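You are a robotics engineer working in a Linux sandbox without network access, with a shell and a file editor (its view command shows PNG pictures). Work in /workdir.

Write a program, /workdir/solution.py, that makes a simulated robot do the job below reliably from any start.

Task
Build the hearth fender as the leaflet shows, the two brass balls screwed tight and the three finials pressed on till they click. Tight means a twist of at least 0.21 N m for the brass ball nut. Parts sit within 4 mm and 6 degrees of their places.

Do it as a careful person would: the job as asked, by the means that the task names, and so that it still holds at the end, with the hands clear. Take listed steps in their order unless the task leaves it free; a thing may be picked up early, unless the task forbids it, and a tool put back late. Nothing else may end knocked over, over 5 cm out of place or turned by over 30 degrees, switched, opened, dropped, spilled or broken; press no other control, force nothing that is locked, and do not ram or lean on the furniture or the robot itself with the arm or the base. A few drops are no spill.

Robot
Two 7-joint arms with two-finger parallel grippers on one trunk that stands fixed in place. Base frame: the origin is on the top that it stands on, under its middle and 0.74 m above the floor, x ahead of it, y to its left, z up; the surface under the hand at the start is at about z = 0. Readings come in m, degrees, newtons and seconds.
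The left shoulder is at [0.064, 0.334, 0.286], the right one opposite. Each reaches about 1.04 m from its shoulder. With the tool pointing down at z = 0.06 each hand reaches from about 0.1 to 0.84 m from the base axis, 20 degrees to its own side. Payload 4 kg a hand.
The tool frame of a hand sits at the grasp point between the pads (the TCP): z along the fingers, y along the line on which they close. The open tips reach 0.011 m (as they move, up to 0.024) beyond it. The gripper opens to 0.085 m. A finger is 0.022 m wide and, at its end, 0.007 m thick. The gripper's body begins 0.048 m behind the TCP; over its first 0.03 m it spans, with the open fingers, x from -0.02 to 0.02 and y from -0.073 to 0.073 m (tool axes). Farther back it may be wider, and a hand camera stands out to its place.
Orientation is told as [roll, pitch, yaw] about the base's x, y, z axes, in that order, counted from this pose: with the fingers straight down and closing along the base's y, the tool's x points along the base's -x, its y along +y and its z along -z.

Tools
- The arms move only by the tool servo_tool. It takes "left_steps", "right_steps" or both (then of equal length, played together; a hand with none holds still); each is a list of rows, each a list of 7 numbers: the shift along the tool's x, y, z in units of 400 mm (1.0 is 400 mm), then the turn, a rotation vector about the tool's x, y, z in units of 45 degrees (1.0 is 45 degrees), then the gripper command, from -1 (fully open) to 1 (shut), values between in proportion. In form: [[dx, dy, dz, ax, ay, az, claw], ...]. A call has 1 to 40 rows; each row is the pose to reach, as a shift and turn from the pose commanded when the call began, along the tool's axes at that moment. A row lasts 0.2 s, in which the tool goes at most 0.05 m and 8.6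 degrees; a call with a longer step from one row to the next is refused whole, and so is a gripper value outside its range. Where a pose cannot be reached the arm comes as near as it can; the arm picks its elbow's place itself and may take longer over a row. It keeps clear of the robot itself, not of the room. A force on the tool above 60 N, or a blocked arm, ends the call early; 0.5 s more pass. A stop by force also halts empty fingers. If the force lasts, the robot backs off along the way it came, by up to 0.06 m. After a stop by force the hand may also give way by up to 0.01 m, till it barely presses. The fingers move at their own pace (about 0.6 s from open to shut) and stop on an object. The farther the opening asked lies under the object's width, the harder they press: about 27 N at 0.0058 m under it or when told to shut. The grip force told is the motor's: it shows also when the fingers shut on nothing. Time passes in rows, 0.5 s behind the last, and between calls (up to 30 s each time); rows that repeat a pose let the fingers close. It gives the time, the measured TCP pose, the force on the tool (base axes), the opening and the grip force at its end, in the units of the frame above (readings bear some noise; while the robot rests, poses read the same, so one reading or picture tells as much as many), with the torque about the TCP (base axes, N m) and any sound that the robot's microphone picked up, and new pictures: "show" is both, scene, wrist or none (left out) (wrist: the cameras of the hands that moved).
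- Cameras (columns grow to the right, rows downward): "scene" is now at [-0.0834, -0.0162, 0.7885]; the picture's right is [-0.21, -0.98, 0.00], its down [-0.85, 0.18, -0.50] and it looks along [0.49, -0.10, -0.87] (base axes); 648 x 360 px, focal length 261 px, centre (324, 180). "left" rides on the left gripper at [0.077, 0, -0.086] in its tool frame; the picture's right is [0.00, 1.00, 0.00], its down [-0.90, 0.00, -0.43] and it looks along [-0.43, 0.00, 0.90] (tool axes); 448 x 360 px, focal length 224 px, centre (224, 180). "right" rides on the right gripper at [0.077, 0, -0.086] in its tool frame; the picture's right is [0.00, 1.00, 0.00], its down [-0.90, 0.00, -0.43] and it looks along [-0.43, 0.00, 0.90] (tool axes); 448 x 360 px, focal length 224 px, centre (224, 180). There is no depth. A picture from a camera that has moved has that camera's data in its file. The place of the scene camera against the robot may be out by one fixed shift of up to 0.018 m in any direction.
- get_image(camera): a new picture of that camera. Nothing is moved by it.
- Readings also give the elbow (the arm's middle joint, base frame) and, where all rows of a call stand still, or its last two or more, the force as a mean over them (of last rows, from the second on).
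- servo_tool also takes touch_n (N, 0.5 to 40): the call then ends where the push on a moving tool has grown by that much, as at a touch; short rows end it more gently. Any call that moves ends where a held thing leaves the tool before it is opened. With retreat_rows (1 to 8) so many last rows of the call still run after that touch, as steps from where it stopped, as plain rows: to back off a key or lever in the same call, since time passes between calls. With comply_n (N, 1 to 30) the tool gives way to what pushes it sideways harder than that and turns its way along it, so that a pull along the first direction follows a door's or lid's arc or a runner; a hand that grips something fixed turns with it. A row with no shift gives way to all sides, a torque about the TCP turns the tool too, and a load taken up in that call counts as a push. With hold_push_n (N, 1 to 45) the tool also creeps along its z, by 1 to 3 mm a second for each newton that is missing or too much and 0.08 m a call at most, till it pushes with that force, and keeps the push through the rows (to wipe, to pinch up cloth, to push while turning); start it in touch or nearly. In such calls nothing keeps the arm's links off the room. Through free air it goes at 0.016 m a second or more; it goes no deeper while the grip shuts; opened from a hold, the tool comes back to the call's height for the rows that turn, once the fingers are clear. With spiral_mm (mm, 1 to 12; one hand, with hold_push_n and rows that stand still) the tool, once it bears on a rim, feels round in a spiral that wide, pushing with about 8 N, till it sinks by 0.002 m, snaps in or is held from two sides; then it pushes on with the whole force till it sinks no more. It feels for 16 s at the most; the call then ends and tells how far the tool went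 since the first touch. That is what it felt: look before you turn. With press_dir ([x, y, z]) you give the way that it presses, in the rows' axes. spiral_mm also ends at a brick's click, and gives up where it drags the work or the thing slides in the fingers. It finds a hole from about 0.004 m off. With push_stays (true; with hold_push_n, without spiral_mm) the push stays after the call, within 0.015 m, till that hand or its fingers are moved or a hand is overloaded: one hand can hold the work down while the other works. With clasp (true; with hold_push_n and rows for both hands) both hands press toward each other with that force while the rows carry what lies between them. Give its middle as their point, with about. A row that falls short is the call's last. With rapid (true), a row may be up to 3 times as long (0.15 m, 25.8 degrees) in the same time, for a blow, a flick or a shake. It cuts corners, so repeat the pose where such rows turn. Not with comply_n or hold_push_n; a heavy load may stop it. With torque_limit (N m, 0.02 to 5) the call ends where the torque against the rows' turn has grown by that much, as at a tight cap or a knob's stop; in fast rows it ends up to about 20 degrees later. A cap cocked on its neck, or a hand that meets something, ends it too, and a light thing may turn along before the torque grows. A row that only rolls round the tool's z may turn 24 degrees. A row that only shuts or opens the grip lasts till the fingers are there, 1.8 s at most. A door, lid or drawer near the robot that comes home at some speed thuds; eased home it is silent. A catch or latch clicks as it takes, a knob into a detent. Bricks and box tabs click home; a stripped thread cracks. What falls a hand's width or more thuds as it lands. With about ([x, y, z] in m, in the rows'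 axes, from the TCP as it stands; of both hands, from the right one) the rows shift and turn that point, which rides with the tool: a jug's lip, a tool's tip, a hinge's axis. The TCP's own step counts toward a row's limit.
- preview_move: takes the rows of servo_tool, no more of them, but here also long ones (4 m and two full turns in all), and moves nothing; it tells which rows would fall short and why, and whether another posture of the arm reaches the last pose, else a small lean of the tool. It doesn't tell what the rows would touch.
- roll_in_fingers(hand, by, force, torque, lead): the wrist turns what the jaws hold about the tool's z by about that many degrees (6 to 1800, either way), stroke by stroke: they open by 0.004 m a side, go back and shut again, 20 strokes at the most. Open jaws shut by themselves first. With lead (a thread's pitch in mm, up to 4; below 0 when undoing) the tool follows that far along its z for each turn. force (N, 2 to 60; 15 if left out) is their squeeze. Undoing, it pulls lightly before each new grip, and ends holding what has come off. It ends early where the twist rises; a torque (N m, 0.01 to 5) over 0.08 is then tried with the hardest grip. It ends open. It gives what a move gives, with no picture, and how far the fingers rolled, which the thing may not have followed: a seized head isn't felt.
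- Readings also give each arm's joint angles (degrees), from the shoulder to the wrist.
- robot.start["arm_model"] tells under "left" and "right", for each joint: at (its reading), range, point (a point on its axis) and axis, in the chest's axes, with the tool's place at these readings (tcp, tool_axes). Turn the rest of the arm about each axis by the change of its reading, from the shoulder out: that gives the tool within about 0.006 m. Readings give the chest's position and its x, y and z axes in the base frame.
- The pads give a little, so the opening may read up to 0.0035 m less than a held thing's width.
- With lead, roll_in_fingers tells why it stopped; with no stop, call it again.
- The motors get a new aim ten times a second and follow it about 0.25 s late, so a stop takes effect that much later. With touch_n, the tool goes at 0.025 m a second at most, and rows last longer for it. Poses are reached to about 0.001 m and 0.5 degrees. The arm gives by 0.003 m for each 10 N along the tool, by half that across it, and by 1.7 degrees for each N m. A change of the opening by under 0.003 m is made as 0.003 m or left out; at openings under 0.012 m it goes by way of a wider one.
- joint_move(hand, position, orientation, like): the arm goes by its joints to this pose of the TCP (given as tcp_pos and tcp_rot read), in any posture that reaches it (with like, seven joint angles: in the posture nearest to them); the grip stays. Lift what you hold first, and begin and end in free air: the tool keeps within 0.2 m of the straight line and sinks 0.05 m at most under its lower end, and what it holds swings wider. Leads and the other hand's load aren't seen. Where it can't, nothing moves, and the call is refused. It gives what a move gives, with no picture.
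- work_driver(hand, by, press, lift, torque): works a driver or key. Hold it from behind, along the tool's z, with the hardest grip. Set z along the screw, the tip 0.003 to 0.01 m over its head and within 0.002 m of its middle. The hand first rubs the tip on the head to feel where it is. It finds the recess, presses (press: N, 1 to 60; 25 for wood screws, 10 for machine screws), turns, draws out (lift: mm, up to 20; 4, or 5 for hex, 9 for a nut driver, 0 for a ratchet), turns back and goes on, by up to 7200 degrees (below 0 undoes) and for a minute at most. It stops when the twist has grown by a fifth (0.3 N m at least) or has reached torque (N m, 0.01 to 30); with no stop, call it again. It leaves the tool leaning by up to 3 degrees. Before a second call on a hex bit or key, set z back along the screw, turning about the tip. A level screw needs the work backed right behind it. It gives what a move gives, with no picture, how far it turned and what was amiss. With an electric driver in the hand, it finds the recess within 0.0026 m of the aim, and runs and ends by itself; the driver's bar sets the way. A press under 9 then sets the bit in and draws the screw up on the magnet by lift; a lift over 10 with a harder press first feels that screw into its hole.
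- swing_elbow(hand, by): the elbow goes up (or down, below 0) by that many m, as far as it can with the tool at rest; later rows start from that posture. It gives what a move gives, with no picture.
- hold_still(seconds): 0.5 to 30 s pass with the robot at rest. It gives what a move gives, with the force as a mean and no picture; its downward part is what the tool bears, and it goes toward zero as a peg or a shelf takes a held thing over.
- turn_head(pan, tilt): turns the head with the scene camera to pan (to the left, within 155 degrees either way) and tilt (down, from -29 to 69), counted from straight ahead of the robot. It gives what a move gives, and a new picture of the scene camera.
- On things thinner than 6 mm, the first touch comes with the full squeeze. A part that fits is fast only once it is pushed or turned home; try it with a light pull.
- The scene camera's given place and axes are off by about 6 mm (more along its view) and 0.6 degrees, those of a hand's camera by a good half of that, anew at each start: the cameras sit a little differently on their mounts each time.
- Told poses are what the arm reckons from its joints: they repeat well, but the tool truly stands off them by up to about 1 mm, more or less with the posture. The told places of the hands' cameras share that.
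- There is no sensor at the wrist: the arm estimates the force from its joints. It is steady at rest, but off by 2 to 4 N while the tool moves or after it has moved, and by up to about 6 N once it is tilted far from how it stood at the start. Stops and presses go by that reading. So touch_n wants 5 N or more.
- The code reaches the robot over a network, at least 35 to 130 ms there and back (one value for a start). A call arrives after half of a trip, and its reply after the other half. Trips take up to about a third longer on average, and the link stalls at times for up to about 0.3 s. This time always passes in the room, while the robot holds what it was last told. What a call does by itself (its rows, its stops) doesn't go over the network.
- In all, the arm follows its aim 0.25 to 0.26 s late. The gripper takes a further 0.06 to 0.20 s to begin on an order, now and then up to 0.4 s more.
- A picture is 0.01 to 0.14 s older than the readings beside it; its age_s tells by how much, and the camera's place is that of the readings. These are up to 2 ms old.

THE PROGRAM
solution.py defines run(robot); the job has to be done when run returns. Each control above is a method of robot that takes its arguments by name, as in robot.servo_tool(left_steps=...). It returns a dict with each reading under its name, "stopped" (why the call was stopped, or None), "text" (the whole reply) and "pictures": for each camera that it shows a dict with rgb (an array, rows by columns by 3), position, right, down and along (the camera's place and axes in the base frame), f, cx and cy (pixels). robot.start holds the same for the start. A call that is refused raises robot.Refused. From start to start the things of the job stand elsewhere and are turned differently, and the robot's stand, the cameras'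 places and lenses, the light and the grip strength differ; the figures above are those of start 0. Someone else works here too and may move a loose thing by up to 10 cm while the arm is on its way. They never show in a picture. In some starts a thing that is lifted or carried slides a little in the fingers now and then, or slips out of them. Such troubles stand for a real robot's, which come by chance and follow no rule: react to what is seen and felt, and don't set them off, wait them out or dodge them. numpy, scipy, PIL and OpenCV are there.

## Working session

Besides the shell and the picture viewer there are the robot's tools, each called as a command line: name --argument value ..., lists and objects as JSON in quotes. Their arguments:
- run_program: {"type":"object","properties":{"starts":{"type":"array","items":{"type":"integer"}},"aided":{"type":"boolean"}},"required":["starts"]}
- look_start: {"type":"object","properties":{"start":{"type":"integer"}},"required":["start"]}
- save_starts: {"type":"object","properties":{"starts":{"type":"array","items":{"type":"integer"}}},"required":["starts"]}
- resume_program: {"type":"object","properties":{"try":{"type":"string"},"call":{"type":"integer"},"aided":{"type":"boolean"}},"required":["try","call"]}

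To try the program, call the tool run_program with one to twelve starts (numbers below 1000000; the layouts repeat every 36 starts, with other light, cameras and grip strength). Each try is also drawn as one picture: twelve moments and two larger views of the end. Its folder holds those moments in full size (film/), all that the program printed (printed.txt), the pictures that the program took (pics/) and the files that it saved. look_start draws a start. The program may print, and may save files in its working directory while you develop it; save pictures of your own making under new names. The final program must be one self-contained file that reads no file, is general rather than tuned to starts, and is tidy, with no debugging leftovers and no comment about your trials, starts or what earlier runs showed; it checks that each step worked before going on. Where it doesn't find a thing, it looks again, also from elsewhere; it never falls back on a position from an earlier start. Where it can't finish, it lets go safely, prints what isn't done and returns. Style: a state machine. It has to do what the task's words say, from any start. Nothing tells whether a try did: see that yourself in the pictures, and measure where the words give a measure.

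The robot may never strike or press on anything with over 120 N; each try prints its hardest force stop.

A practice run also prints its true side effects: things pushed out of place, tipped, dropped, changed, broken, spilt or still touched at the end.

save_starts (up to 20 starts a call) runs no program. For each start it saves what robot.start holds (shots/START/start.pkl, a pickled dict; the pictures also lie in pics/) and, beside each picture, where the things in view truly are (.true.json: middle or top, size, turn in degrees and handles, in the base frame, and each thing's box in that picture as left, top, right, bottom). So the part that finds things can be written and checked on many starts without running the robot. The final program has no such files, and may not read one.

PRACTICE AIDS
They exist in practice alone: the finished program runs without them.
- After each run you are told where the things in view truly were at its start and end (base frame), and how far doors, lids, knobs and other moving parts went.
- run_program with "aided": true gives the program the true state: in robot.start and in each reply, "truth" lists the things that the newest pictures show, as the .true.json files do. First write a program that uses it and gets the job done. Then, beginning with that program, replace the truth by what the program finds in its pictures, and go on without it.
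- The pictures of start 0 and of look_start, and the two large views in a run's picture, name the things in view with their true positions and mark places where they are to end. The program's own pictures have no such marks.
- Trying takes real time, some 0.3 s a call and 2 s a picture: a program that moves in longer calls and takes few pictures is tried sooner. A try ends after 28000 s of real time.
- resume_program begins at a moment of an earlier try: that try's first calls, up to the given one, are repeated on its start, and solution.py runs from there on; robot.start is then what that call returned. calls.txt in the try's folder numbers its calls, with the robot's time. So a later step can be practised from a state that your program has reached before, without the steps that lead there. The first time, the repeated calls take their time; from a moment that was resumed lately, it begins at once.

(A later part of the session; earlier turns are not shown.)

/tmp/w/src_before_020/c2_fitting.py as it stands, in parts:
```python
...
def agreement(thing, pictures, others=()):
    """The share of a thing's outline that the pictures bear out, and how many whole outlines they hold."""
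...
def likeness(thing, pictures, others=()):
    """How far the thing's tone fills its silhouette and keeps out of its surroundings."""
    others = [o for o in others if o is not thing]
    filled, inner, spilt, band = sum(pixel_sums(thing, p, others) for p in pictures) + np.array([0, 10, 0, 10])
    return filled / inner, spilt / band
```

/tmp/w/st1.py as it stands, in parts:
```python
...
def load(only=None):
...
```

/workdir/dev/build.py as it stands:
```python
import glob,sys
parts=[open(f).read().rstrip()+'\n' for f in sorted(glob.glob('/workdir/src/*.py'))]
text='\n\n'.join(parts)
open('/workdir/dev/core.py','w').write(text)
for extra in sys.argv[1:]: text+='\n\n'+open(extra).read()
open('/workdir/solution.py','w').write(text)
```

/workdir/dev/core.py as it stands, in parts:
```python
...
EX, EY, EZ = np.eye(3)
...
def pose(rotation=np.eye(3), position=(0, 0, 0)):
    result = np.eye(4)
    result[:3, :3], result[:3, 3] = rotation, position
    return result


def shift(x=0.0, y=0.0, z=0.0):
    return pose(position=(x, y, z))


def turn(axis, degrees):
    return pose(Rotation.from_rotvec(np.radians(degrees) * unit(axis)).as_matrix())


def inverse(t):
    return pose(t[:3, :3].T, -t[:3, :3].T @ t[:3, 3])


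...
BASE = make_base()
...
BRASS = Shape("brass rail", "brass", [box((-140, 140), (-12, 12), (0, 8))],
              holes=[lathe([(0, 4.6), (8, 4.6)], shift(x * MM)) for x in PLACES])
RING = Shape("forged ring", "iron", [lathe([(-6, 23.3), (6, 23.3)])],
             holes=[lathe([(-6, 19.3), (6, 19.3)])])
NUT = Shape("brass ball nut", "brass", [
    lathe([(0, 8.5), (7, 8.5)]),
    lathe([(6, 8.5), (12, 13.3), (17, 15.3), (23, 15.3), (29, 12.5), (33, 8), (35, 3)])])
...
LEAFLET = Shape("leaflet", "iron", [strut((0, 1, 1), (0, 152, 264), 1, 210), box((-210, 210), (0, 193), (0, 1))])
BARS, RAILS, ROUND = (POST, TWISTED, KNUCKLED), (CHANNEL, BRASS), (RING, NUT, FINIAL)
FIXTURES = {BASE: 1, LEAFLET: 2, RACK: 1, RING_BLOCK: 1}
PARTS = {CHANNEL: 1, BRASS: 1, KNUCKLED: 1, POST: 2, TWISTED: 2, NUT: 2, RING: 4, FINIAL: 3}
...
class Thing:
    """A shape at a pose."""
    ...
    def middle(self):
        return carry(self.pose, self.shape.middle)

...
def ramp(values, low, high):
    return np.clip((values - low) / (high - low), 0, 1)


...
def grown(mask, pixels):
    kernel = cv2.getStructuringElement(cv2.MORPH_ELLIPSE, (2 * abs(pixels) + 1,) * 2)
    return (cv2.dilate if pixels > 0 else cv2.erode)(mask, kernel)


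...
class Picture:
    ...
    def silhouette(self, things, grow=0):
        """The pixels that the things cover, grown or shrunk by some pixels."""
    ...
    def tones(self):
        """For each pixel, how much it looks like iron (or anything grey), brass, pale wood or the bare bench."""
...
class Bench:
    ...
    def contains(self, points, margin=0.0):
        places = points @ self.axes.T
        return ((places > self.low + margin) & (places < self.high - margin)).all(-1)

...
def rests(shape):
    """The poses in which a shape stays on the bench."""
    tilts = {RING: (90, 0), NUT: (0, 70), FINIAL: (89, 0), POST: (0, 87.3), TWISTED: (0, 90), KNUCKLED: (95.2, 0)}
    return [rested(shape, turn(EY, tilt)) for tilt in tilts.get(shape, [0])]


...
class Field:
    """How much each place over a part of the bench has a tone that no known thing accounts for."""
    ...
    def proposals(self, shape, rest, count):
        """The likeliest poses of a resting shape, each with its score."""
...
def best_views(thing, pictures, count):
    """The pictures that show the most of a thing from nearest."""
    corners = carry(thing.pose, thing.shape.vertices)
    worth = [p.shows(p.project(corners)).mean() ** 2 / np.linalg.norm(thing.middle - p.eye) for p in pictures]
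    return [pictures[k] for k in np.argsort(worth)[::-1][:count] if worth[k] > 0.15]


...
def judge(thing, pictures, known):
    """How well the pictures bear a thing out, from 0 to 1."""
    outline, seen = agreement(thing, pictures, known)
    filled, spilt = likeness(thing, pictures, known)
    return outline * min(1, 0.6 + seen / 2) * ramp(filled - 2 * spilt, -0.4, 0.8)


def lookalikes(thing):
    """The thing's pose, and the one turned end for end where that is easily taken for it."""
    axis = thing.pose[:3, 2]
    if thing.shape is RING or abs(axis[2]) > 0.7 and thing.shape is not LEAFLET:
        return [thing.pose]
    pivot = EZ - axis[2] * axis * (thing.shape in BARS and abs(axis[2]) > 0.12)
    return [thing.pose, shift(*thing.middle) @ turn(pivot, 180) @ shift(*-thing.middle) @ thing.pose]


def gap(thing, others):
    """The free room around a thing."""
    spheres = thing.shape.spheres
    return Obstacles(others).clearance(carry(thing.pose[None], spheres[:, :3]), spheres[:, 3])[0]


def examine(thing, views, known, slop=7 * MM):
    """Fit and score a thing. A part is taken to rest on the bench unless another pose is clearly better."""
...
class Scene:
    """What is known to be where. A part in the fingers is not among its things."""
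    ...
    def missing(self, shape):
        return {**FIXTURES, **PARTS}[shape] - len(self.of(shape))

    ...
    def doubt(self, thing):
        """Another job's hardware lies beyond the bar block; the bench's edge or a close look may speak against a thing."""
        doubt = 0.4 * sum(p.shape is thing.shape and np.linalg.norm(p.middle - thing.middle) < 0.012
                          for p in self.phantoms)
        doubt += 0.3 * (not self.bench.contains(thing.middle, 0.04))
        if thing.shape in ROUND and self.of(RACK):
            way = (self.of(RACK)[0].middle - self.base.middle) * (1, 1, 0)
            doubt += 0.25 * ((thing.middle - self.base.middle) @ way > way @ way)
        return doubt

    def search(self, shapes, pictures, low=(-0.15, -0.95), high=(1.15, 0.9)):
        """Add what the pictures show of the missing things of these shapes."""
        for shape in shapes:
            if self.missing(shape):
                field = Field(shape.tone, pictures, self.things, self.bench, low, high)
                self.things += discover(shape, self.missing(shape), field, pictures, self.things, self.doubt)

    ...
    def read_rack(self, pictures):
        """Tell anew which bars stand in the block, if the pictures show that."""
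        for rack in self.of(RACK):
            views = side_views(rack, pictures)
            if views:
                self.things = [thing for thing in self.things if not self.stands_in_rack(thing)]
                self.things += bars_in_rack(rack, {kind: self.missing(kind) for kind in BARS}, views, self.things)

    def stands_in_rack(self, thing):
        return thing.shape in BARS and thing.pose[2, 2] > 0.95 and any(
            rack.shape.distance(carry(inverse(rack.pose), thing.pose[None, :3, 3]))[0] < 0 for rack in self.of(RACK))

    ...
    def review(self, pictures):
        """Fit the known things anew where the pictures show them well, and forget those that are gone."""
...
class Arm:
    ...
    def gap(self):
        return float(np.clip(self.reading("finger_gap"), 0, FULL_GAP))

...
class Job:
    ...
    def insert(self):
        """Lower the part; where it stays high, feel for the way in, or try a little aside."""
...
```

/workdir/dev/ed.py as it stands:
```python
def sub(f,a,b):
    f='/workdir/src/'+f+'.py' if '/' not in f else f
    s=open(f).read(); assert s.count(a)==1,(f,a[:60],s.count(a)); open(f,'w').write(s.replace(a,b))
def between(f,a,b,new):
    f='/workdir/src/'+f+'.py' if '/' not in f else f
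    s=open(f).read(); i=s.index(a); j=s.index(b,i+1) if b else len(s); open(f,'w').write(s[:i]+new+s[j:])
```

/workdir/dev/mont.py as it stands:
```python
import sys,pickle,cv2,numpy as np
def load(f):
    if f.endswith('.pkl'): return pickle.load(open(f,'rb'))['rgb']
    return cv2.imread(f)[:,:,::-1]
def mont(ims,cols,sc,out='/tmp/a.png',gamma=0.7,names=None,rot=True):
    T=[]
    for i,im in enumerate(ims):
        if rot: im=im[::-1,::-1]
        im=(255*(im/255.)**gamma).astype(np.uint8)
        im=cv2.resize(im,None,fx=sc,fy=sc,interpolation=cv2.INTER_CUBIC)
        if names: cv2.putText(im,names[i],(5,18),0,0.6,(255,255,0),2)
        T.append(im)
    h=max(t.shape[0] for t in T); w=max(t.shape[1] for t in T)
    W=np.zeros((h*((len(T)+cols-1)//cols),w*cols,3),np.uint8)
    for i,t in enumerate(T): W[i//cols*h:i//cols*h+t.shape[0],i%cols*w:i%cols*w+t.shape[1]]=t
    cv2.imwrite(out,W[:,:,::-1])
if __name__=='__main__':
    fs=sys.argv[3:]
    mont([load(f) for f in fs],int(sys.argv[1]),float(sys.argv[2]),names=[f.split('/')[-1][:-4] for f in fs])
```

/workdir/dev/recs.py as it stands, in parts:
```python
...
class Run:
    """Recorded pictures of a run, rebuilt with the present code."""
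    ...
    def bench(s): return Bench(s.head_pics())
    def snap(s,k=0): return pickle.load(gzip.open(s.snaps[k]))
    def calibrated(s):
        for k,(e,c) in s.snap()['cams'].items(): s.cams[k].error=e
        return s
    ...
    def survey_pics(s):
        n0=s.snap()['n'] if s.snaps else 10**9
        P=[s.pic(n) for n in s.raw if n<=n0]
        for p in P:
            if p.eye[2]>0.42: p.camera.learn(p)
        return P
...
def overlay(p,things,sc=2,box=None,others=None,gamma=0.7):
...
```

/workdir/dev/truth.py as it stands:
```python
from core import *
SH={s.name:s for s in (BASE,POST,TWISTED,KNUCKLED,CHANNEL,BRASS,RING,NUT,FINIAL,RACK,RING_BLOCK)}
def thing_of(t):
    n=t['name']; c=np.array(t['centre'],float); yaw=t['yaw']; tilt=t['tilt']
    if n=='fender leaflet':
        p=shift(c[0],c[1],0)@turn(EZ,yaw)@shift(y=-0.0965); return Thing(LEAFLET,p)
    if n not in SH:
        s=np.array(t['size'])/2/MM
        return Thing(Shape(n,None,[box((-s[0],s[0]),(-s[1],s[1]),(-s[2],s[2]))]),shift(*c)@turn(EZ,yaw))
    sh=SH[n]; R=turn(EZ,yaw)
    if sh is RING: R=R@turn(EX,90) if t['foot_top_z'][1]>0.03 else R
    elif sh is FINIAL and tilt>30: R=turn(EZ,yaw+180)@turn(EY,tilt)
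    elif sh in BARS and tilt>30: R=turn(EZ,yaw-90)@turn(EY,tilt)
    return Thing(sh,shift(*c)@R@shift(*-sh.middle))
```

View /tmp/a.png

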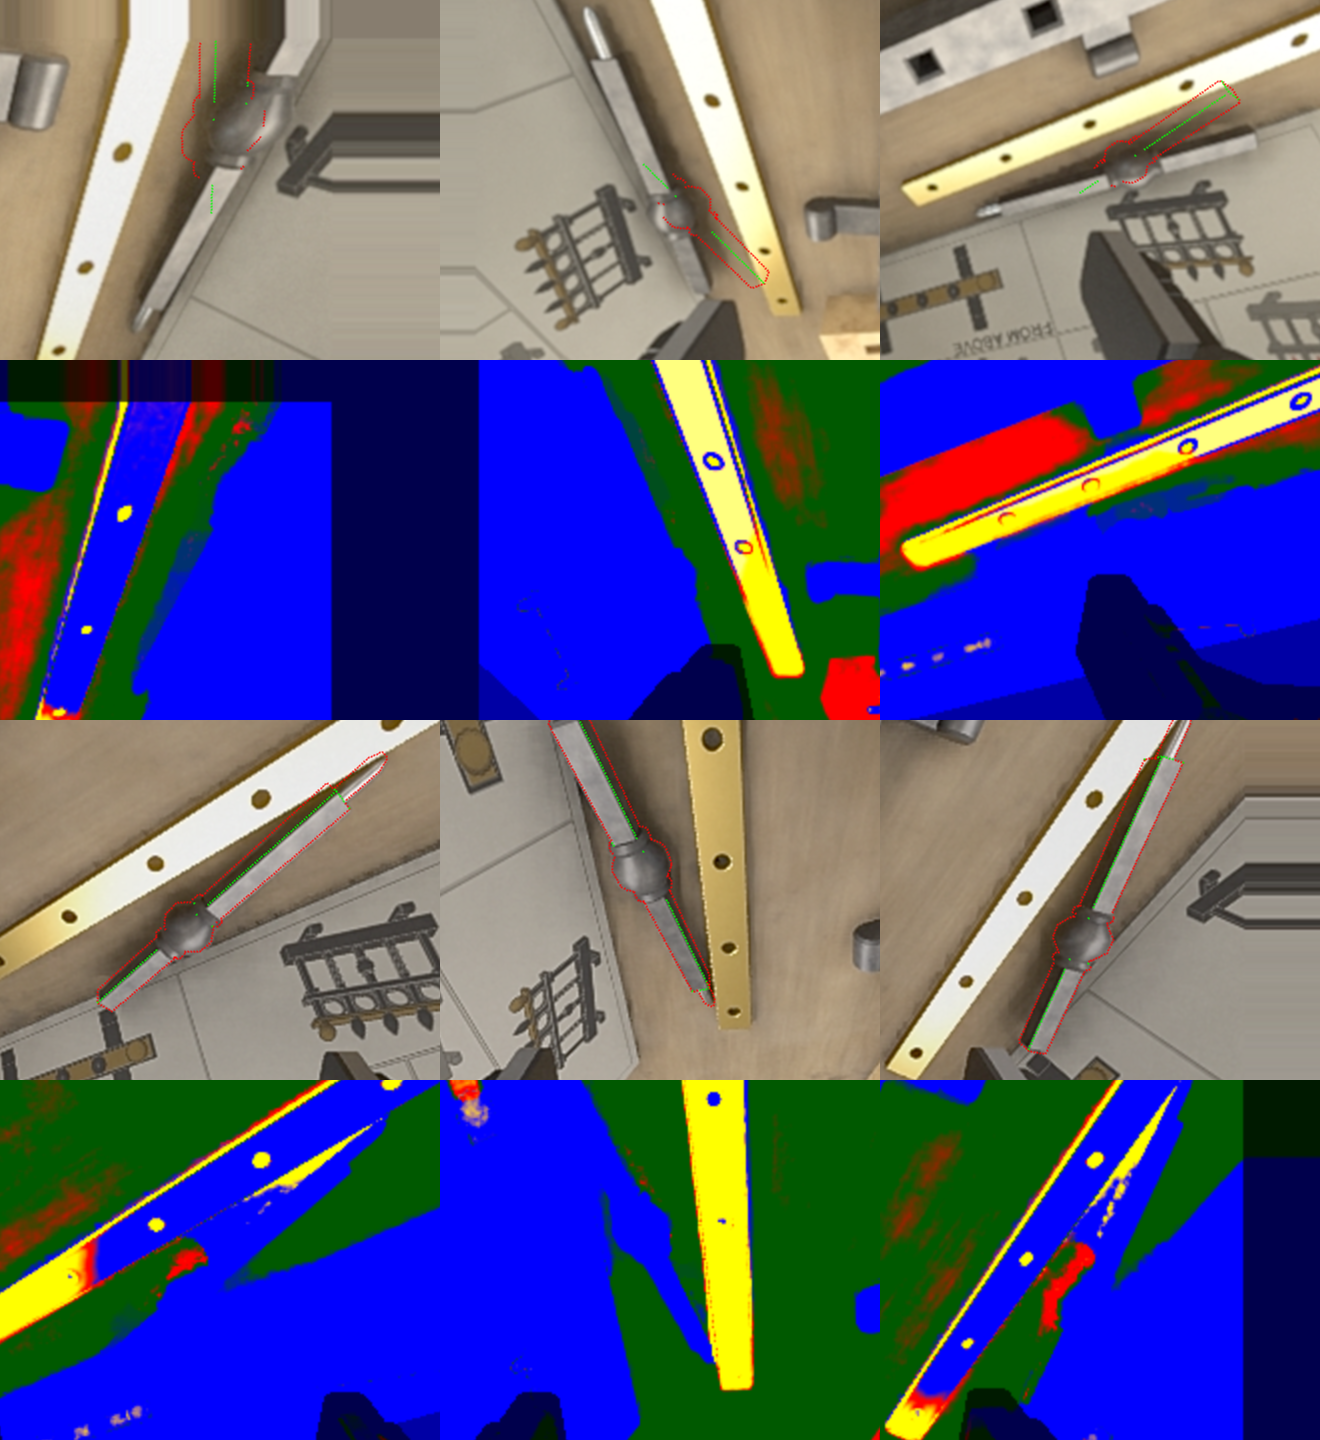

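```bash
cd /workdir && cat src/c1_pictures.py; sed -n 20,123p src/c2_fitting.py; sed -n 171,194p src/c2_fitting.py
```

```text
# ----------------------------------------------------------------------------- pictures

def lookup(image, uv, outside=0.0):
    """Values of an image at (column, row) places of any shape."""
    flat = np.nan_to_num(uv.reshape(-1, 2)).astype(np.float32)
    padded = np.resize(flat, (-(-max(len(flat), 1) // 512), 512, 2))
    values = cv2.remap(image, padded, None, cv2.INTER_LINEAR, borderValue=(outside,) * 4)
    return values.reshape(-1, *image.shape[2:])[:len(flat)].reshape(uv.shape[:-1] + image.shape[2:])


def ramp(values, low, high):
    return np.clip((values - low) / (high - low), 0, 1)


def painted(like, polygon):
    mask = np.zeros_like(like)
    return mask if polygon is None else cv2.fillConvexPoly(mask, np.int32(np.round(polygon * 8)), 1, shift=3)


def grown(mask, pixels):
    kernel = cv2.getStructuringElement(cv2.MORPH_ELLIPSE, (2 * abs(pixels) + 1,) * 2)
    return (cv2.dilate if pixels > 0 else cv2.erode)(mask, kernel)


class Camera:
    """What is learnt about one camera: how it sits off its told place, and the bench's colour in it."""

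    def __init__(self):
        self.error = np.eye(4)
        self.samples = []

    def learn(self, picture):
        patch = np.stack(np.meshgrid(np.arange(0.08, 0.42, 0.008), np.arange(-0.3, 0.4, 0.008), 0), -1)
        uv = picture.project(patch.reshape(-1, 3))
        colours = lookup(cv2.blur(np.float32(picture.rgb), (3, 3)), uv[picture.shows(uv)])
        self.samples.append(np.log(colours + 1.0))

    def bench_colour(self):
        logs = np.vstack(self.samples)
        warmth = logs[:, 0] - logs[:, 2]
        counts, edges = np.histogram(warmth, np.arange(-0.4, 1.2, 0.01))
        usual = edges[ndimage.gaussian_filter1d(counts.astype(float), 3).argmax()]
        near = logs[np.abs(warmth - usual) < 0.1]
        return np.exp(np.median(near - near.mean(1, keepdims=True), 0)).astype(np.float32)


class Picture:
    """A picture with its camera's pose, and the robot's own parts masked out."""

    def __init__(self, data, camera, robot_parts, bench=None):
        self.camera, self.rgb, self.focal = camera, np.array(data["rgb"], np.uint8), data["f"]
        self.centre = np.array([data["cx"], data["cy"]]) - 0.5
        axes = np.column_stack([data["right"], data["down"], data["along"]])
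        self.told = pose(Rotation.from_matrix(axes).as_matrix(), data["position"])
        self.develop()
        self.clear = self.over_bench = np.ones(self.rgb.shape[:2], np.float32)
        self.clear = 1 - self.silhouette(robot_parts, 3)
        if bench is not None:
            self.over_bench = self.silhouette([bench.top])
        self.clear[[0, 1, -2, -1]] = self.clear[:, [0, 1, -2, -1]] = 0

    def develop(self):
        """Take up the camera's newest calibration."""
        self.pose = self.told @ self.camera.error
        self.eye = self.pose[:3, 3]

    def local(self, points):
        return (points - self.eye) @ self.pose[:3, :3]

    def project(self, points):
        local = self.local(points)
        return np.where(local[..., 2:] > 0.01, self.centre + self.focal * local[..., :2]
                        / np.maximum(local[..., 2:], 0.01), -1e3)

    def rays(self, uv):
        return np.concatenate([(uv - self.centre) / self.focal, np.ones_like(uv[..., :1])], -1) @ self.pose[:3, :3].T

    def shows(self, uv):
        return lookup(self.clear, uv) > 0.99

    def polygon(self, points):
        """The convex outline of some points, cut off at the lens."""
        local = self.local(points)
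        ahead, behind = local[local[:, 2] > 0.012], local[local[:, 2] <= 0.012]
        share = (ahead[:, None, 2:] - 0.012) / (ahead[:, None, 2:] - behind[:, 2:])
        local = np.vstack([ahead, (ahead[:, None] + share * (behind - ahead[:, None])).reshape(-1, 3)])
        return cv2.convexHull(np.float32(self.centre + self.focal * local[:, :2] / local[:, 2:])) if len(local) else None

    def silhouette(self, things, grow=0):
        """The pixels that the things cover, grown or shrunk by some pixels."""
        mask = np.zeros(self.clear.shape, np.uint8)
        for thing in things:
            own = np.zeros_like(mask)
            for solid in thing.shape.solids:
                own |= painted(own, self.polygon(carry(thing.pose, solid.vertices)))
            for hole in thing.shape.holes:
                near, far = (self.polygon(carry(thing.pose, rim)) for rim in hole.faces)
                own &= 1 - painted(own, near) * painted(own, far)
            mask |= own
        return np.float32(grown(mask, grow))

    def colour(self):
        """Brightness, and the excess of red and of green over the bench's hue."""
        red, green, blue = (cv2.GaussianBlur(np.float32(self.rgb), (0, 0), 0.6)
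                            / self.camera.bench_colour()).transpose(2, 0, 1)
        return np.dstack([(red + green + blue) / 3, red - blue, green - (red + blue) / 2])

    def usual(self, image, weight):
        """For each pixel the median of a three-channel image over a hand's width or two around it."""
        small, share = (cv2.resize(layer, None, fx=1 / 8, fy=1 / 8, interpolation=cv2.INTER_AREA)
                        for layer in (image * weight[..., None], np.dstack([weight] * 3)))
        filled = cv2.GaussianBlur(small, (0, 0), 3) / (cv2.GaussianBlur(share, (0, 0), 3) + 1e-6)
        small = np.where(share > 0.5, small / (share + 1e-6), filled) * (1, 200, 200) + (0, 128, 128)
        small = cv2.medianBlur(small.clip(1, 255).astype(np.uint8), 2 * int(0.013 * self.focal / self.eye[2]) + 3)
        return cv2.resize(np.float32((small + (0.5, -127.5, -127.5)) / (1, 200, 200)), weight.shape[::-1])

    def tones(self):
        """For each pixel, how much it looks like iron (or anything grey), brass, pale wood or the bare bench."""
        light = self.colour[..., 0]
        warm, yellow = (self.colour[..., k] / (light + 5) for k in (1, 2))
        plain = ramp(warm, -0.2, -0.1) * ramp(-yellow, -0.12, -0.07) * self.clear * self.over_bench
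        usual = self.usual(np.dstack([light, warm, yellow]), plain)
        pale, warm, yellow = np.log((light + 5) / (usual[..., 0] + 5)), warm - usual[..., 1], yellow - usual[..., 2]
        glare = ramp(cv2.blur(np.float32(self.rgb[..., 0]), (3, 3)), 235, 250)
        gold = ramp(yellow, 0.08, 0.13)
        iron = ramp(-warm - 0.12 * pale.clip(-1, 0) - 0.1 * glare, 0.11, 0.22) * ramp(-yellow, -0.06, -0.02)
        # A slim thing before pale wood takes on the wood's hue, but stays dark.
        reach = int(0.012 * self.focal / self.eye[2])
        ground = grown(grown(pale, reach), -reach)
        iron = np.maximum(iron, ramp(ground - pale, 0.4, 0.65) * ramp(ground, 0.1, 0.25) * (1 - gold))
        brass = np.maximum(gold, glare * ramp(pale, 0.25, 0.4) * ramp(np.float32(self.rgb[..., 1]), 235, 250))
        wood = ramp(warm.clip(0, None) / 0.25 + pale.clip(0, None) / 0.45, 0.55, 0.9) * (1 - iron) * (1 - gold)
        wood = np.maximum(wood, glare * ramp(pale, 0.15, 0.3))
        tones = {"iron": np.minimum(iron, 1 - glare / 2), "brass": brass, "wood": wood, "bench": (1 - iron) * (1 - brass) * (1 - wood)}
        return {name: np.float32(image) for name, image in tones.items()}

class Outline:
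    """Points on the edges of a thing that a picture should show, with their outward normals in it."""

    def __init__(self, thing, picture, screens, most=350):
        self.thing, self.picture = thing, picture
        shape, ends, inward, owner, on_hull = thing.shape, [], [], [], []
        openings = []

        def add(points, pairs, sign, index, hull):
            for pair in pairs:
                ends.append(points[list(pair)])
                inward.append((*points.mean(0), sign))
                owner.append(index)
                on_hull.append(hull)

        for index, solid in enumerate(shape.solids):
            points = carry(thing.pose, solid.vertices)
            if picture.local(points)[:, 2].min() > 0.015:
                hull = cv2.convexHull(np.float32(picture.project(points)), returnPoints=False).ravel()
                pairs = list(zip(hull, np.roll(hull, -1)))
                add(points, pairs, 1, index, True)
                taken = {frozenset(pair) for pair in pairs}
                add(points, [pair for pair in solid.creases if frozenset(pair) not in taken], 1, -1, False)
        for solid in shape.holes + shape.pits:
            rims = sorted((carry(thing.pose, face) for face in solid.faces),
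                          key=lambda rim: np.linalg.norm(rim.mean(0) - picture.eye))
            if picture.local(np.vstack(rims))[:, 2].min() > 0.015:
                pairs = [(k - 1, k) for k in range(len(rims[0]))]
                add(rims[0], pairs, -1, 0, solid in shape.holes)
                if solid in shape.holes:
                    add(rims[1], pairs, -1, -2, True)
                    openings.append([picture.project(rim) for rim in rims])
        self.points, self.normals, self.outer = np.zeros((0, 3)), np.zeros((0, 2)), np.zeros(0, bool)
        if ends:
            self.sample(np.array(ends), np.array(inward), np.array(owner), np.array(on_hull), openings, screens, most)

    def sample(self, ends, inward, owner, on_hull, openings, screens, most):
        picture, thing = self.picture, self.thing
        uv, depth = picture.project(ends), picture.local(ends)[..., 2]
        lengths = np.linalg.norm(uv[:, 1] - uv[:, 0], axis=1) + 1e-9
        total = np.cumsum(lengths)
        marks = np.arange(0.3, total[-1], max(1.5, total[-1] / (4 * most)))
        edge = np.searchsorted(total, marks)
        share = (1 - (total[edge] - marks) / lengths[edge])[:, None]
        place = uv[edge, 0] + share * (uv[edge, 1] - uv[edge, 0])
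        share = share * depth[edge, :1] / (share * depth[edge, :1] + (1 - share) * depth[edge, 1:])
        points = ends[edge, 0] + share * (ends[edge, 1] - ends[edge, 0])
        normals = unit((uv[edge, 1] - uv[edge, 0])[:, ::-1] * (1, -1))
        away = np.sum(normals * (place - picture.project(inward[edge, :3])), 1)
        normals *= (np.where(away < 0, -1, 1) * inward[edge, 3])[:, None]
        owner, beyond = owner[edge], place + 1.3 * normals
        through = np.zeros(len(place), bool)
        for near, far in openings:
            through |= within(near, beyond) & within(far, beyond)
        outer = on_hull[edge] & ((lookup(picture.silhouette([thing]), beyond + 0.5 * normals) < 0.5) | through)
        own = Obstacles([thing]).hides(picture.eye, points)
        own[owner.clip(0, None), np.arange(len(owner))] &= owner == -1
        joint = np.array([s.round for s in thing.shape.solids])[owner.clip(0, None)] & (inward[edge, 3] > 0)
        keep = outer | ~(own.any(0) | (owner == -2) | joint)
        wanted = max(1, (keep & outer).sum())
        keep &= picture.shows(place)
        keep[keep] = ~screens.hides(picture.eye, points[keep], MM).any(0)
        self.in_sight = (keep & outer).sum() / wanted
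        keep = np.flatnonzero(keep)[::1 + int(keep.sum() / (1.5 * most))]
        self.points, self.normals, self.outer = carry(inverse(thing.pose), points[keep]), normals[keep], outer[keep]
        self.rims = (owner[keep, None] == np.unique(owner[keep])) & self.outer[:, None]

    def profiles(self, offsets):
        """Along each normal: how strong an edge is there, and whether it parts the thing's tone from another."""
        picture = self.picture
        uv = picture.project(carry(self.thing.pose, self.points))[:, None] + offsets[:, None] * self.normals[:, None]
        step = 0.75 * self.normals[:, None]
        before, after = lookup(picture.colour, uv - step), lookup(picture.colour, uv + step)
        light = (before + after)[..., 0].mean(1, keepdims=True) / 2 + 12
        strength = np.linalg.norm((after - before) * (1, 2, 4), axis=-1) / light * picture.shows(uv)
        inner, outer = (lookup(picture.tones[self.thing.shape.tone], uv + k * step) for k in (-2, 2))
        if self.thing.shape.tone == "iron":
            inner = np.maximum(inner, 0.6 * ramp((after - before)[..., 0] / light, 0.12, 0.3))
        return strength, inner, outer

    def match(self, window):
        """For each point how far along its normal the best edge lies, and that edge's weight."""
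        offsets = np.linspace(-2, 2, 17 + 8 * int(window / 3)) * window
        strength, inner, outer = self.profiles(offsets)
        kind = np.where(self.outer[:, None], 0.3 + 0.7 * inner * (1 - outer), 0.3)
        peak = (strength[:, 1:-1] >= strength[:, :-2]) & (strength[:, 1:-1] >= strength[:, 2:])
        worth = (kind * strength / (strength + 0.15))[:, 1:-1] * peak
        best = (worth * np.exp(-0.5 * (offsets[1:-1] / window) ** 2)).argmax(1)
        rows = np.arange(len(best))
        left, middle, right = (strength[rows, best + k] for k in range(3))
        fine = np.clip(0.5 * (right - left) / (2 * middle - left - right + 1e-9), -0.5, 0.5)
        return offsets[best + 1] + fine * (offsets[1] - offsets[0]), worth[rows, best] ** 1.5

    def slopes(self, frame):
        """How the points move along their normals when the thing shifts and turns in this frame."""
        picture, points = self.picture, carry(self.thing.pose, self.points)
        local = picture.local(points)
        sideways = np.sum(self.normals * local[:, :2], 1) / local[:, 2]
        push = np.column_stack([self.normals, -sideways]) * picture.focal / local[:, 2:]
        push = push @ picture.pose[:3, :3].T @ frame[:3, :3]
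        return np.hstack([push, np.cross(carry(inverse(frame), points), push)])


def agreement(thing, pictures, others=()):
    """The share of a thing's outline that the pictures bear out, and how many whole outlines they hold."""
    others = [o for o in others if o is not thing]
    screens, good, seen = Obstacles(others), 0.0, 0.0
    for picture in pictures:
        outline = Outline(thing, picture, screens)
        if outline.outer.sum() < 6:
            continue
        points = carry(thing.pose, outline.points)
        scale = max(1.0, 0.8 * MM * picture.focal / np.linalg.norm(thing.middle - picture.eye))
        strength, inner, outer = outline.profiles(np.linspace(-1, 1, 5) * scale)
        beyond = picture.project(points) + 2 * scale * outline.normals
        alike = [o for o in others if o.shape.tone == thing.shape.tone]
        blind = (lookup(picture.silhouette(alike, 1), beyond) > 0.5) | ~picture.shows(beyond)
        if thing.shape.tone == "iron":
            blind |= lookup(picture.over_bench, beyond) < 0.5
        parted = ramp((inner - outer).max(1), 0.15, 0.55)
        edged = ramp(strength.max(1), 0.08, 0.2) * inner.max(1)
        weight = np.where(blind, 0.2, 1) * outline.outer * outline.in_sight / outline.outer.sum()
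        good += np.sum(weight * np.where(blind, edged, parted))
        seen += weight.sum()
    return good / (seen + 0.02), seen
```

```bash
cd /workdir && cat > /tmp/w/kb2.py <<'EOF'
import os; os.environ['OPENBLAS_NUM_THREADS']='1'
import sys; sys.path[:0]=['/workdir/dev']
from recs import *
ims=[]
for run,at in (('016_start65',(0.531,0.132,0.01)),('016_start69',(0.561,-0.161,0.01))):
    R=Run(run,upto=70).calibrated(); P=R.survey_pics(); s=R.snap(0)
    things=[Thing(SH[a],p) for a,p,_ in s['things']]
    k=Thing(NUT,shift(*at)); V=[v for v in best_views(k,P,30) if v.eye[2]>0.4][:3]
    for v in V: ims.append(overlay(v,[t for t in things if t.shape in(LEAFLET,BRASS)],1,None,things))
cv2.imwrite('/tmp/a.png',np.vstack([np.hstack(ims[i:i+3]) for i in range(0,len(ims),3)])[:,:,::-1])
EOF
python3 /tmp/w/kb2.py
```

```text
(no output)
```

View /tmp/a.png

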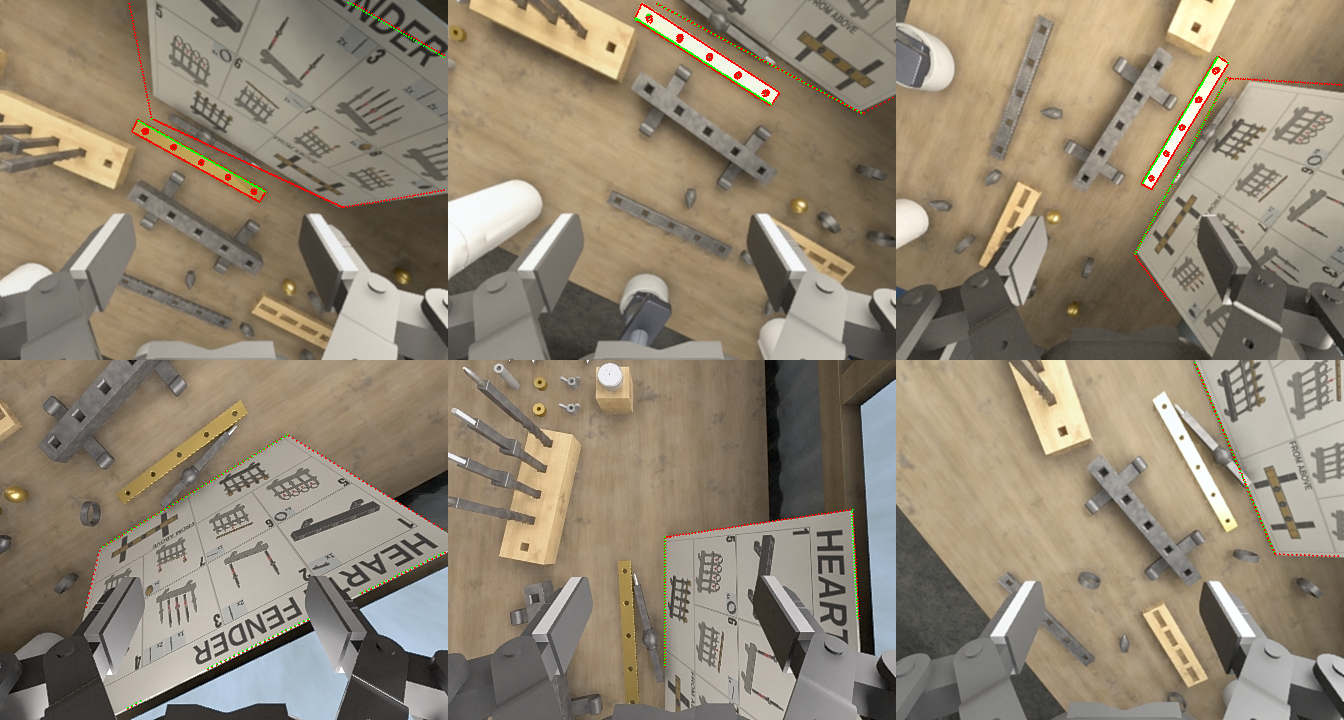

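```bash
cd /workdir && sed -n 124,170p src/c2_fitting.py; cat > /tmp/w/kb3.py <<'EOF'
import os; os.environ['OPENBLAS_NUM_THREADS']='1'
import sys; sys.path[:0]=['/workdir/dev']
from recs import *
import json
np.set_printoptions(precision=3,suppress=True)
def truth(lay,name): return [t for f in sorted(glob.glob(f'/workdir/shots/{lay}/pics/*.true.json')) for t in (lambda d:d if isinstance(d,list) else d['things'])(json.load(open(f))) if name in t['name']][0]
R=Run('016_start69',upto=70).calibrated(); P=R.survey_pics(); s=R.snap(0)
things=[Thing(SH[a],p) for a,p,_ in s['things']]
k=thing_of(truth(33,'brass rail')); V=best_views(k,P,5); print(k.middle,[v.n for v in V])
for v in V: print(v.n,agreement(k,[v],things),likeness(k,[v],things))
print('examine',examine(k,V,things),k.middle,agreement(k,V,things),likeness(k,V,things))
F=Field('brass',P,things,R.bench,(-0.15,-0.95),(1.15,0.9))
print([(round(float(c),2),np.round(Thing(BRASS,a).middle[:2],2).tolist()) for c,a in F.proposals(BRASS,rests(BRASS)[0],8)])
R=Run('016_start65',upto=70).calibrated(); P=R.survey_pics(); s=R.snap(0)
things=[Thing(SH[a],p) for a,p,_ in s['things']]
l=[t for t in things if t.shape is LEAFLET][0]; oth=[t for t in things if t is not l]
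for dy in (0,0.01,0.02,0.03):
    k=Thing(LEAFLET,l.pose@shift(y=dy)); V=best_views(k,P,5)
    print(dy,[v.n for v in V],examine(k,V,oth),(inverse(l.pose)@k.pose)[:3,3],agreement(k,V,oth),likeness(k,V,oth))
EOF
python3 /tmp/w/kb3.py
```

```text
def nudge(step):
    return pose(Rotation.from_rotvec(step[3:]).as_matrix(), step[:3])


def unspun(at, like):
    """The pose of a round part, turned about its own axis to be as near as can be to another pose."""
    return aimed(at[:3, 2], like[:3, 0] + np.cross(np.cross(like[:3, 2], at[:3, 2]), like[:3, 0]), at[:3, 3])


def adjust(things, pictures, play, slop, others=(), frame=None, cameras=()):
    """Move some things as one body, and the given cameras, till the edges in the pictures agree.

    play is the freedom in the frame; slop is how far off the edges are looked for.
    """
    frame = shift(*np.mean([t.middle for t in things], 0)) if frame is None else frame
    starts, errors = [t.pose for t in things], [c.error for c in cameras]
    screens = [Obstacles([o for o in (*things, *others) if o is not t]) for t in things]
    spread_ = np.concatenate([play] + [CAMERA_PLAY] * len(cameras))
    state, normal = np.zeros(len(spread_)), np.diag(spread_ ** -2.0)
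    for stage in (1, 0.5, 0.25, 0):
        outlines = [Outline(t, p, s) for p in pictures for t, s in zip(things, screens)]
        for _ in range(3):
            normal, gradient = np.diag(spread_ ** -2.0), -state / spread_ ** 2
            for outline in (o for o in outlines if len(o.points)):
                picture = outline.picture
                scale = picture.focal / np.linalg.norm(outline.thing.middle - picture.eye)
                window = max(1.1, stage * slop * scale)
                miss, weight = outline.match(window)
                weight = weight / (1 + (miss / (0.6 * window)) ** 2) / (0.5 + 0.2 * window) ** 2
                slopes = np.hstack([outline.slopes(frame @ shift(*state[:3]))]
                                   + [-outline.slopes(picture.pose) * (c is picture.camera) for c in cameras])
                # Each solid may look a little fatter or thinner than it is; that tells nothing of its distance.
                rims = outline.rims * weight[:, None]
                pulls = slopes.T @ rims / (rims.sum(0) + (BLUR ** 2 + (SHAPE_ERROR * scale) ** 2) ** -1)
                normal += slopes.T @ (weight[:, None] * slopes) - pulls @ rims.T @ slopes
                gradient += slopes.T @ (weight * miss) - pulls @ rims.T @ miss
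            state = state + np.linalg.solve(normal, gradient)
            for thing, start in zip(things, starts):
                thing.pose = frame @ nudge(state[:6]) @ inverse(frame) @ start
            for k, (camera, error) in enumerate(zip(cameras, errors)):
                camera.error = error @ nudge(state[6 * k + 6:6 * k + 12])
            for picture in pictures:
                picture.develop()
    if len(things) == 1 and things[0].shape in ROUND:
        things[0].pose = unspun(things[0].pose, starts[0])


[ 0.541 -0.126  0.004] [58, 54, 37, 41, 52]
58 (np.float64(0.5083062483326477), np.float64(1.0)) (np.float64(0.2712190231201576), np.float64(0.055519970571468444))
54 (np.float64(0.7039761123680391), np.float64(0.9636084341714369)) (np.float64(0.3763191446364561), np.float64(0.02145318761717117))
37 (np.float64(0.8650047986314938), np.float64(0.9955801104972375)) (np.float64(0.7913393855293261), np.float64(0.02479699989085169))
41 (np.float64(0.8638604913172153), np.float64(0.9999999999999998)) (np.float64(0.5764549322805547), np.float64(0.03834715490743837))
52 (np.float64(0.8904626996827727), np.float64(1.0)) (np.float64(0.8268720069241093), np.float64(0.0014018216701072817))
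examine 0.5384440520284886 [ 0.54  -0.127  0.004] (np.float64(0.7640370207489687), np.float64(4.941244476993489)) (np.float64(0.5051873598590583), np.float64(0.029752348366304214))
[(0.57, [0.54, -0.13]), (0.44, [0.58, -0.12]), (0.46, [0.5, -0.13]), (0.37, [0.45, -0.13]), (0.35, [0.62, -0.12]), (0.12, [0.99, 0.06]), (0.13, [1.05, 0.06])]
0 [18, 60, 38, 30, 45] 0.38818137192947316 [ 0.001 -0.     0.   ] (np.float64(0.4436064290816941), np.float64(1.9255918822004285)) (np.float64(0.8875938978458544), np.float64(0.11876212551014098))
0.01 [18, 60, 30, 38, 45] 0.3653624298845432 [-0.005  0.01   0.   ] (np.float64(0.5116644756928871), np.float64(1.8952067410788118)) (np.float64(0.9228534216836093), np.float64(0.23298684771887526))
0.02 [60, 18, 30, 38, 45] 0.4046491792747848 [-0.012  0.019  0.   ] (np.float64(0.6413586138652956), np.float64(1.8509512820705634)) (np.float64(0.9445666909079582), np.float64(0.2937283493627222))
0.03 [60, 18, 30, 38, 45] 0.3696420213610749 [-0.012  0.021  0.   ] (np.float64(0.6204402714091345), np.float64(1.845208081689793)) (np.float64(0.9446465292755108), np.float64(0.3148590202344549))
```

```bash
cd /workdir && cat > /tmp/w/kb4.py <<'EOF'
import os; os.environ['OPENBLAS_NUM_THREADS']='1'
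import sys; sys.path[:0]=['/workdir/dev']
from recs import *
for d in sorted(glob.glob('/workdir/runs/016*')):
    run=os.path.basename(d); R=Run(run,upto=70).calibrated(); P=R.survey_pics(); s=R.snap(0)
    things=[Thing(SH[a],p) for a,p,_ in s['things']]
    B=[t for t in things if t.shape is BRASS] or [Thing(BRASS,shift(0.54,-0.127)@turn(EZ,-10))]
    out=[]
    for v in best_views(B[0],P,10):
        m=grown(v.silhouette(B),-2)*v.clear>0.5
        if m.sum()>30:
            px=cv2.blur(np.float32(v.rgb),(3,3))[m]; b=px[:,2]>0.9*px[:,0]
            if b.mean()>0.2: out.append('%s%d:%s max%s pale%.2f br%.2f'%(v.side[0],v.n,np.int32(np.median(px[b],0)).tolist(),int(cv2.blur(v.rgb,(3,3))[...,1].max()),np.log(np.median(px[b])/np.median(v.rgb[v.tones['bench']*v.over_bench*v.clear>0.8])),v.tones['brass'][m][b].mean()))
    print(run,*out[:4])
EOF
python3 /tmp/w/kb4.py
```

```text
016_start41
016_start42 l64:[254, 254, 234] max255 pale1.03 br0.88 r46:[251, 250, 231] max255 pale0.64 br0.58 r39:[254, 254, 253] max255 pale0.69 br0.97
016_start45 r68:[254, 254, 250] max255 pale0.72 br0.78
016_start49 l32:[252, 254, 250] max255 pale0.61 br0.75
016_start53 l70:[254, 254, 252] max255 pale0.75 br0.76 r41:[254, 254, 254] max255 pale0.66 br0.90 l10:[254, 254, 248] max255 pale0.90 br0.95 l45:[253, 248, 244] max255 pale0.95 br0.69
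016_start57
016_start59 l39:[254, 254, 252] max255 pale0.57 br0.91 l37:[252, 253, 245] max255 pale0.52 br0.63 l20:[254, 254, 253] max255 pale0.41 br0.96 l32:[254, 254, 248] max255 pale0.41 br0.89
016_start64
016_start65 l60:[254, 254, 246] max255 pale1.07 br0.94 l56:[254, 254, 247] max255 pale0.87 br0.99 l58:[238, 241, 226] max244 pale1.04 br0.10 r45:[227, 226, 218] max235 pale0.78 br0.00
016_start66
016_start68 r43:[240, 246, 239] max253 pale0.75 br0.33 r45:[254, 254, 254] max255 pale0.72 br0.97 l59:[254, 254, 253] max255 pale0.91 br0.98
016_start69 r58:[227, 228, 223] max239 pale1.00 br0.00 l37:[254, 254, 254] max255 pale0.70 br0.86 l14:[248, 254, 253] max255 pale0.73 br0.65 l35:[251, 254, 235] max255 pale0.62 br0.76
```

```bash
cd /workdir && cat > /tmp/w/e3.py <<'EOF'
import sys; sys.path.insert(0,'/workdir/dev')
from ed import *
sub('c1_pictures','''        gold = ramp(yellow, 0.08, 0.13)
''','''        gold = ramp(yellow, 0.08, 0.13)
        sheen = ramp(pale, 0.55, 0.75) * ramp(light, 190, 210) * ramp(-warm, 0.05, 0.15)    # on either metal
''')
sub('c1_pictures','''        brass = np.maximum(gold, glare * ramp(pale, 0.25, 0.4) * ramp(np.float32(self.rgb[..., 1]), 235, 250))
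''','''        white = glare * ramp(pale, 0.25, 0.4) * ramp(np.float32(self.rgb[..., 1]), 235, 250)
        brass = np.max([gold, white, sheen], 0)
''')
sub('c1_pictures','''        tones = {"iron": np.minimum(iron, 1 - glare / 2), "brass": brass, "wood": wood, "bench": (1 - iron) * (1 - brass) * (1 - wood)}
''','''        tones = {"iron": np.minimum(iron, 1 - np.maximum(glare, sheen) / 2), "brass": brass, "wood": wood,
                 "bench": (1 - iron) * (1 - brass) * (1 - wood)}
''')
EOF
python3 /tmp/w/e3.py; python3 dev/build.py; python3 /tmp/w/kb3.py; python3 /tmp/w/kb4.py | tail -4; cat dev/truth.py | head -40
```

```text
[ 0.541 -0.126  0.004] [58, 54, 37, 41, 52]
58 (np.float64(0.914300088983735), np.float64(1.0)) (np.float64(0.90595058155935), np.float64(0.059885043667188026))
54 (np.float64(0.9422294374732666), np.float64(0.9636084341714369)) (np.float64(0.9222350849520442), np.float64(0.02145318761717117))
37 (np.float64(0.862437267030314), np.float64(0.9955801104972375)) (np.float64(0.8327367595348898), np.float64(0.026840185363211984))
41 (np.float64(0.8816444773949736), np.float64(0.9999999999999998)) (np.float64(0.6903066126466778), np.float64(0.039142716751407514))
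52 (np.float64(0.9376672521478034), np.float64(1.0)) (np.float64(0.8529639553593216), np.float64(0.002268122319186357))
examine 0.9115525332547455 [ 0.54  -0.127  0.004] (np.float64(0.9115525332547455), np.float64(4.933737002614782)) (np.float64(0.8687059281967515), np.float64(0.03082346803840698))
[(0.79, [0.54, -0.13]), (0.6, [0.59, -0.12]), (0.63, [0.5, -0.13]), (0.51, [0.45, -0.13]), (0.46, [0.63, -0.12]), (0.13, [0.99, 0.06]), (0.13, [1.06, 0.06])]
0 [18, 60, 38, 30, 45] 0.3936607098708985 [ 0.001 -0.     0.   ] (np.float64(0.44229899169608866), np.float64(1.9266152873484668)) (np.float64(0.8873795284308709), np.float64(0.10966994875803593))
0.01 [18, 60, 30, 38, 45] 0.36684578671594337 [-0.005  0.01   0.   ] (np.float64(0.511754670307968), np.float64(1.8951773007965225)) (np.float64(0.922545440165494), np.float64(0.23116922557607653))
0.02 [60, 18, 30, 38, 45] 0.40517962220068315 [-0.012  0.019  0.   ] (np.float64(0.6418453111316946), np.float64(1.8509512820705634)) (np.float64(0.9445677535103273), np.float64(0.2935200701118387))
0.03 [60, 18, 30, 38, 45] 0.3688483652737706 [-0.012  0.021  0.   ] (np.float64(0.6198436034175062), np.float64(1.845366765942033)) (np.float64(0.9446433169956766), np.float64(0.31528156331241475))
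016_start65 l60:[254, 254, 246] max255 pale1.07 br1.00 l56:[254, 254, 247] max255 pale0.87 br1.00 l58:[238, 241, 226] max244 pale1.04 br0.99 r45:[227, 226, 218] max235 pale0.78 br1.00
016_start66
016_start68 r43:[240, 246, 239] max253 pale0.75 br1.00 r45:[254, 254, 254] max255 pale0.72 br1.00 l59:[254, 254, 253] max255 pale0.91 br1.00
016_start69 r58:[227, 228, 223] max239 pale1.00 br0.86 l37:[254, 254, 254] max255 pale0.70 br0.94 l14:[248, 254, 253] max255 pale0.73 br0.78 l35:[251, 254, 235] max255 pale0.62 br0.80
from core import *
SH={s.name:s for s in (BASE,POST,TWISTED,KNUCKLED,CHANNEL,BRASS,RING,NUT,FINIAL,RACK,RING_BLOCK)}
def thing_of(t):
    n=t['name']; c=np.array(t['centre'],float); yaw=t['yaw']; tilt=t['tilt']
    if n=='fender leaflet':
        p=shift(c[0],c[1],0)@turn(EZ,yaw)@shift(y=-0.0965); return Thing(LEAFLET,p)
    if n not in SH:
        s=np.array(t['size'])/2/MM
        return Thing(Shape(n,None,[box((-s[0],s[0]),(-s[1],s[1]),(-s[2],s[2]))]),shift(*c)@turn(EZ,yaw))
    sh=SH[n]; R=turn(EZ,yaw)
    if sh is RING: R=R@turn(EX,90) if t['foot_top_z'][1]>0.03 else R
    elif sh is FINIAL and tilt>30: R=turn(EZ,yaw+180)@turn(EY,tilt)
    elif sh in BARS and tilt>30: R=turn(EZ,yaw-90)@turn(EY,tilt)
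    return Thing(sh,shift(*c)@R@shift(*-sh.middle))
```

```bash
cd /workdir && cat > /tmp/w/e4.py <<'EOF'
import sys; sys.path.insert(0,'/workdir/dev')
from ed import *
between('c3_search','def lookalikes(thing):','def gap(thing','''def lookalikes(thing):
    """The thing's pose, and those that are easily taken for it."""
    axis = thing.pose[:3, 2]
    if thing.shape is RING or abs(axis[2]) > 0.7 and thing.shape is not LEAFLET:
        return [thing.pose]
    pivot = EZ - axis[2] * axis * (thing.shape in BARS and abs(axis[2]) > 0.12)
    end_for_end = shift(*thing.middle) @ turn(pivot, 180) @ shift(*-thing.middle) @ thing.pose
    behind_a_bar = thing.pose @ shift(y=0.02)
    return [thing.pose, end_for_end, behind_a_bar][:2 + (thing.shape is LEAFLET)]


''')
sub('c3_search','''    return outline * min(1, 0.6 + seen / 2) * ramp(filled - 2 * spilt, -0.4, 0.8)''',
'''    return outline * min(1, 0.6 + seen / 2) * ramp(filled - (1 if thing.shape is LEAFLET else 2) * spilt, -0.4, 0.8)''')
sub('d_scene','''        doubt += 0.3 * (not self.bench.contains(thing.middle, 0.04))
''','''        doubt += 0.3 * (not self.bench.contains(thing.middle, 0.04))
        doubt += 0.3 * (thing.shape in PARTS and np.hypot(*thing.middle[:2]) > 1.0)
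''')
EOF
python3 /tmp/w/e4.py; python3 dev/build.py; cat > /tmp/w/sv.py <<'EOF'
import os; os.environ['OPENBLAS_NUM_THREADS']='1'
import sys; sys.path[:0]=['/workdir/dev']
from recs import *
np.set_printoptions(precision=3,suppress=True)
for run in sys.argv[1:]:
    R=Run(run,upto=110).calibrated(); P=R.survey_pics(); s=R.snap(0)
    old=[Thing(SH[a],p) for a,p,_ in s['things']]
    sc=Scene(R.bench); sc.things=[Thing(t.shape,t.pose) for t in old if t.shape is BASE]
    sc.search(FIXTURES,P); sc.read_rack(P); sc.review(P); sc.search(PARTS,P); sc.review(P); sc.search(PARTS,P)
    print(run,'missing',[k.name for k in PARTS if sc.missing(k)])
    for t in sc.things:
        c=[(np.linalg.norm(o.middle-t.middle),x[2]) for o,x in zip(old,s['things']) if o.shape is t.shape]
        d,score=min(c) if c else (9,0)
        if d>0.004 or abs(score-t.score)>0.08 and t.shape is not BASE and not sc.stands_in_rack(t): print('   ',t.shape.name,t.middle,t.pose[:3,2],'%.2f was %.2f d %.3f'%(t.score,score,d))
EOF
(python3 /tmp/w/sv.py 016_start65 016_start41 016_start42 016_start45 016_start49 016_start53 > /tmp/w/o1 2>&1 & python3 /tmp/w/sv.py 016_start69 016_start57 016_start59 016_start64 016_start66 016_start68 > /tmp/w/o2 2>&1; wait); cat /tmp/w/o1 /tmp/w/o2
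```

```text
016_start65 missing ['knuckled bar']
    leaflet [0.643 0.066 0.132] [0. 0. 1.] 0.52 was 0.47 d 0.019
    leaflet [0.64  0.907 0.132] [0. 0. 1.] 0.43 was 0.30 d 0.336
    brass rail [0.482 0.141 0.004] [-0.  0.  1.] 0.90 was 0.64 d 0.000
016_start41 missing []
016_start42 missing []
    leaflet [0.426 0.896 0.132] [-0.  0.  1.] 0.38 was 0.28 d 0.000
    twisted bar [0.389 0.472 0.107] [-0.01   0.001  1.   ] 0.65 was 0.63 d 0.004
    knuckled bar [ 0.441 -0.034  0.018] [-0.958 -0.145 -0.247] 0.80 was 0.94 d 0.046
016_start45 missing []
016_start49 missing []
    leaflet [ 0.516 -0.291  0.132] [-0.  0.  1.] 0.89 was 0.52 d 0.070
016_start53 missing []
    leaflet [0.639 0.898 0.132] [0. 0. 1.] 0.32 was 0.34 d 0.005
016_start69 missing ['knuckled bar']
    leaflet [ 0.515 -0.291  0.132] [ 0. -0.  1.] 0.82 was 0.67 d 0.000
    channel rail [0.407 0.295 0.006] [ 0. -0.  1.] 0.69 was 0.78 d 0.000
    brass rail [ 0.54  -0.127  0.004] [0. 0. 1.] 0.85 was 0.00 d 9.000
    brass ball nut [ 0.181 -0.034  0.017] [-0. -0.  1.] 0.99 was 0.88 d 0.003
016_start57 missing []
    brass ball nut [ 0.518 -0.38   0.015] [-0.859  0.38   0.342] 0.87 was 1.00 d 0.005
016_start59 missing []
    leaflet [ 0.518 -0.303  0.132] [-0. -0.  1.] 0.59 was 0.83 d 0.004
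    forged ring [ 0.563 -0.116  0.023] [-0.231  0.973 -0.   ] 0.77 was 0.95 d 0.107
016_start64 missing []
    leaflet [0.303 0.893 0.132] [-0.  0.  1.] 0.32 was 0.68 d 0.987
    brass ball nut [ 0.476 -0.129  0.017] [-0.  0.  1.] 0.99 was 0.79 d 0.003
016_start66 missing []
016_start68 missing []
    brass rail [0.499 0.105 0.004] [0. 0. 1.] 0.90 was 0.76 d 0.000
```

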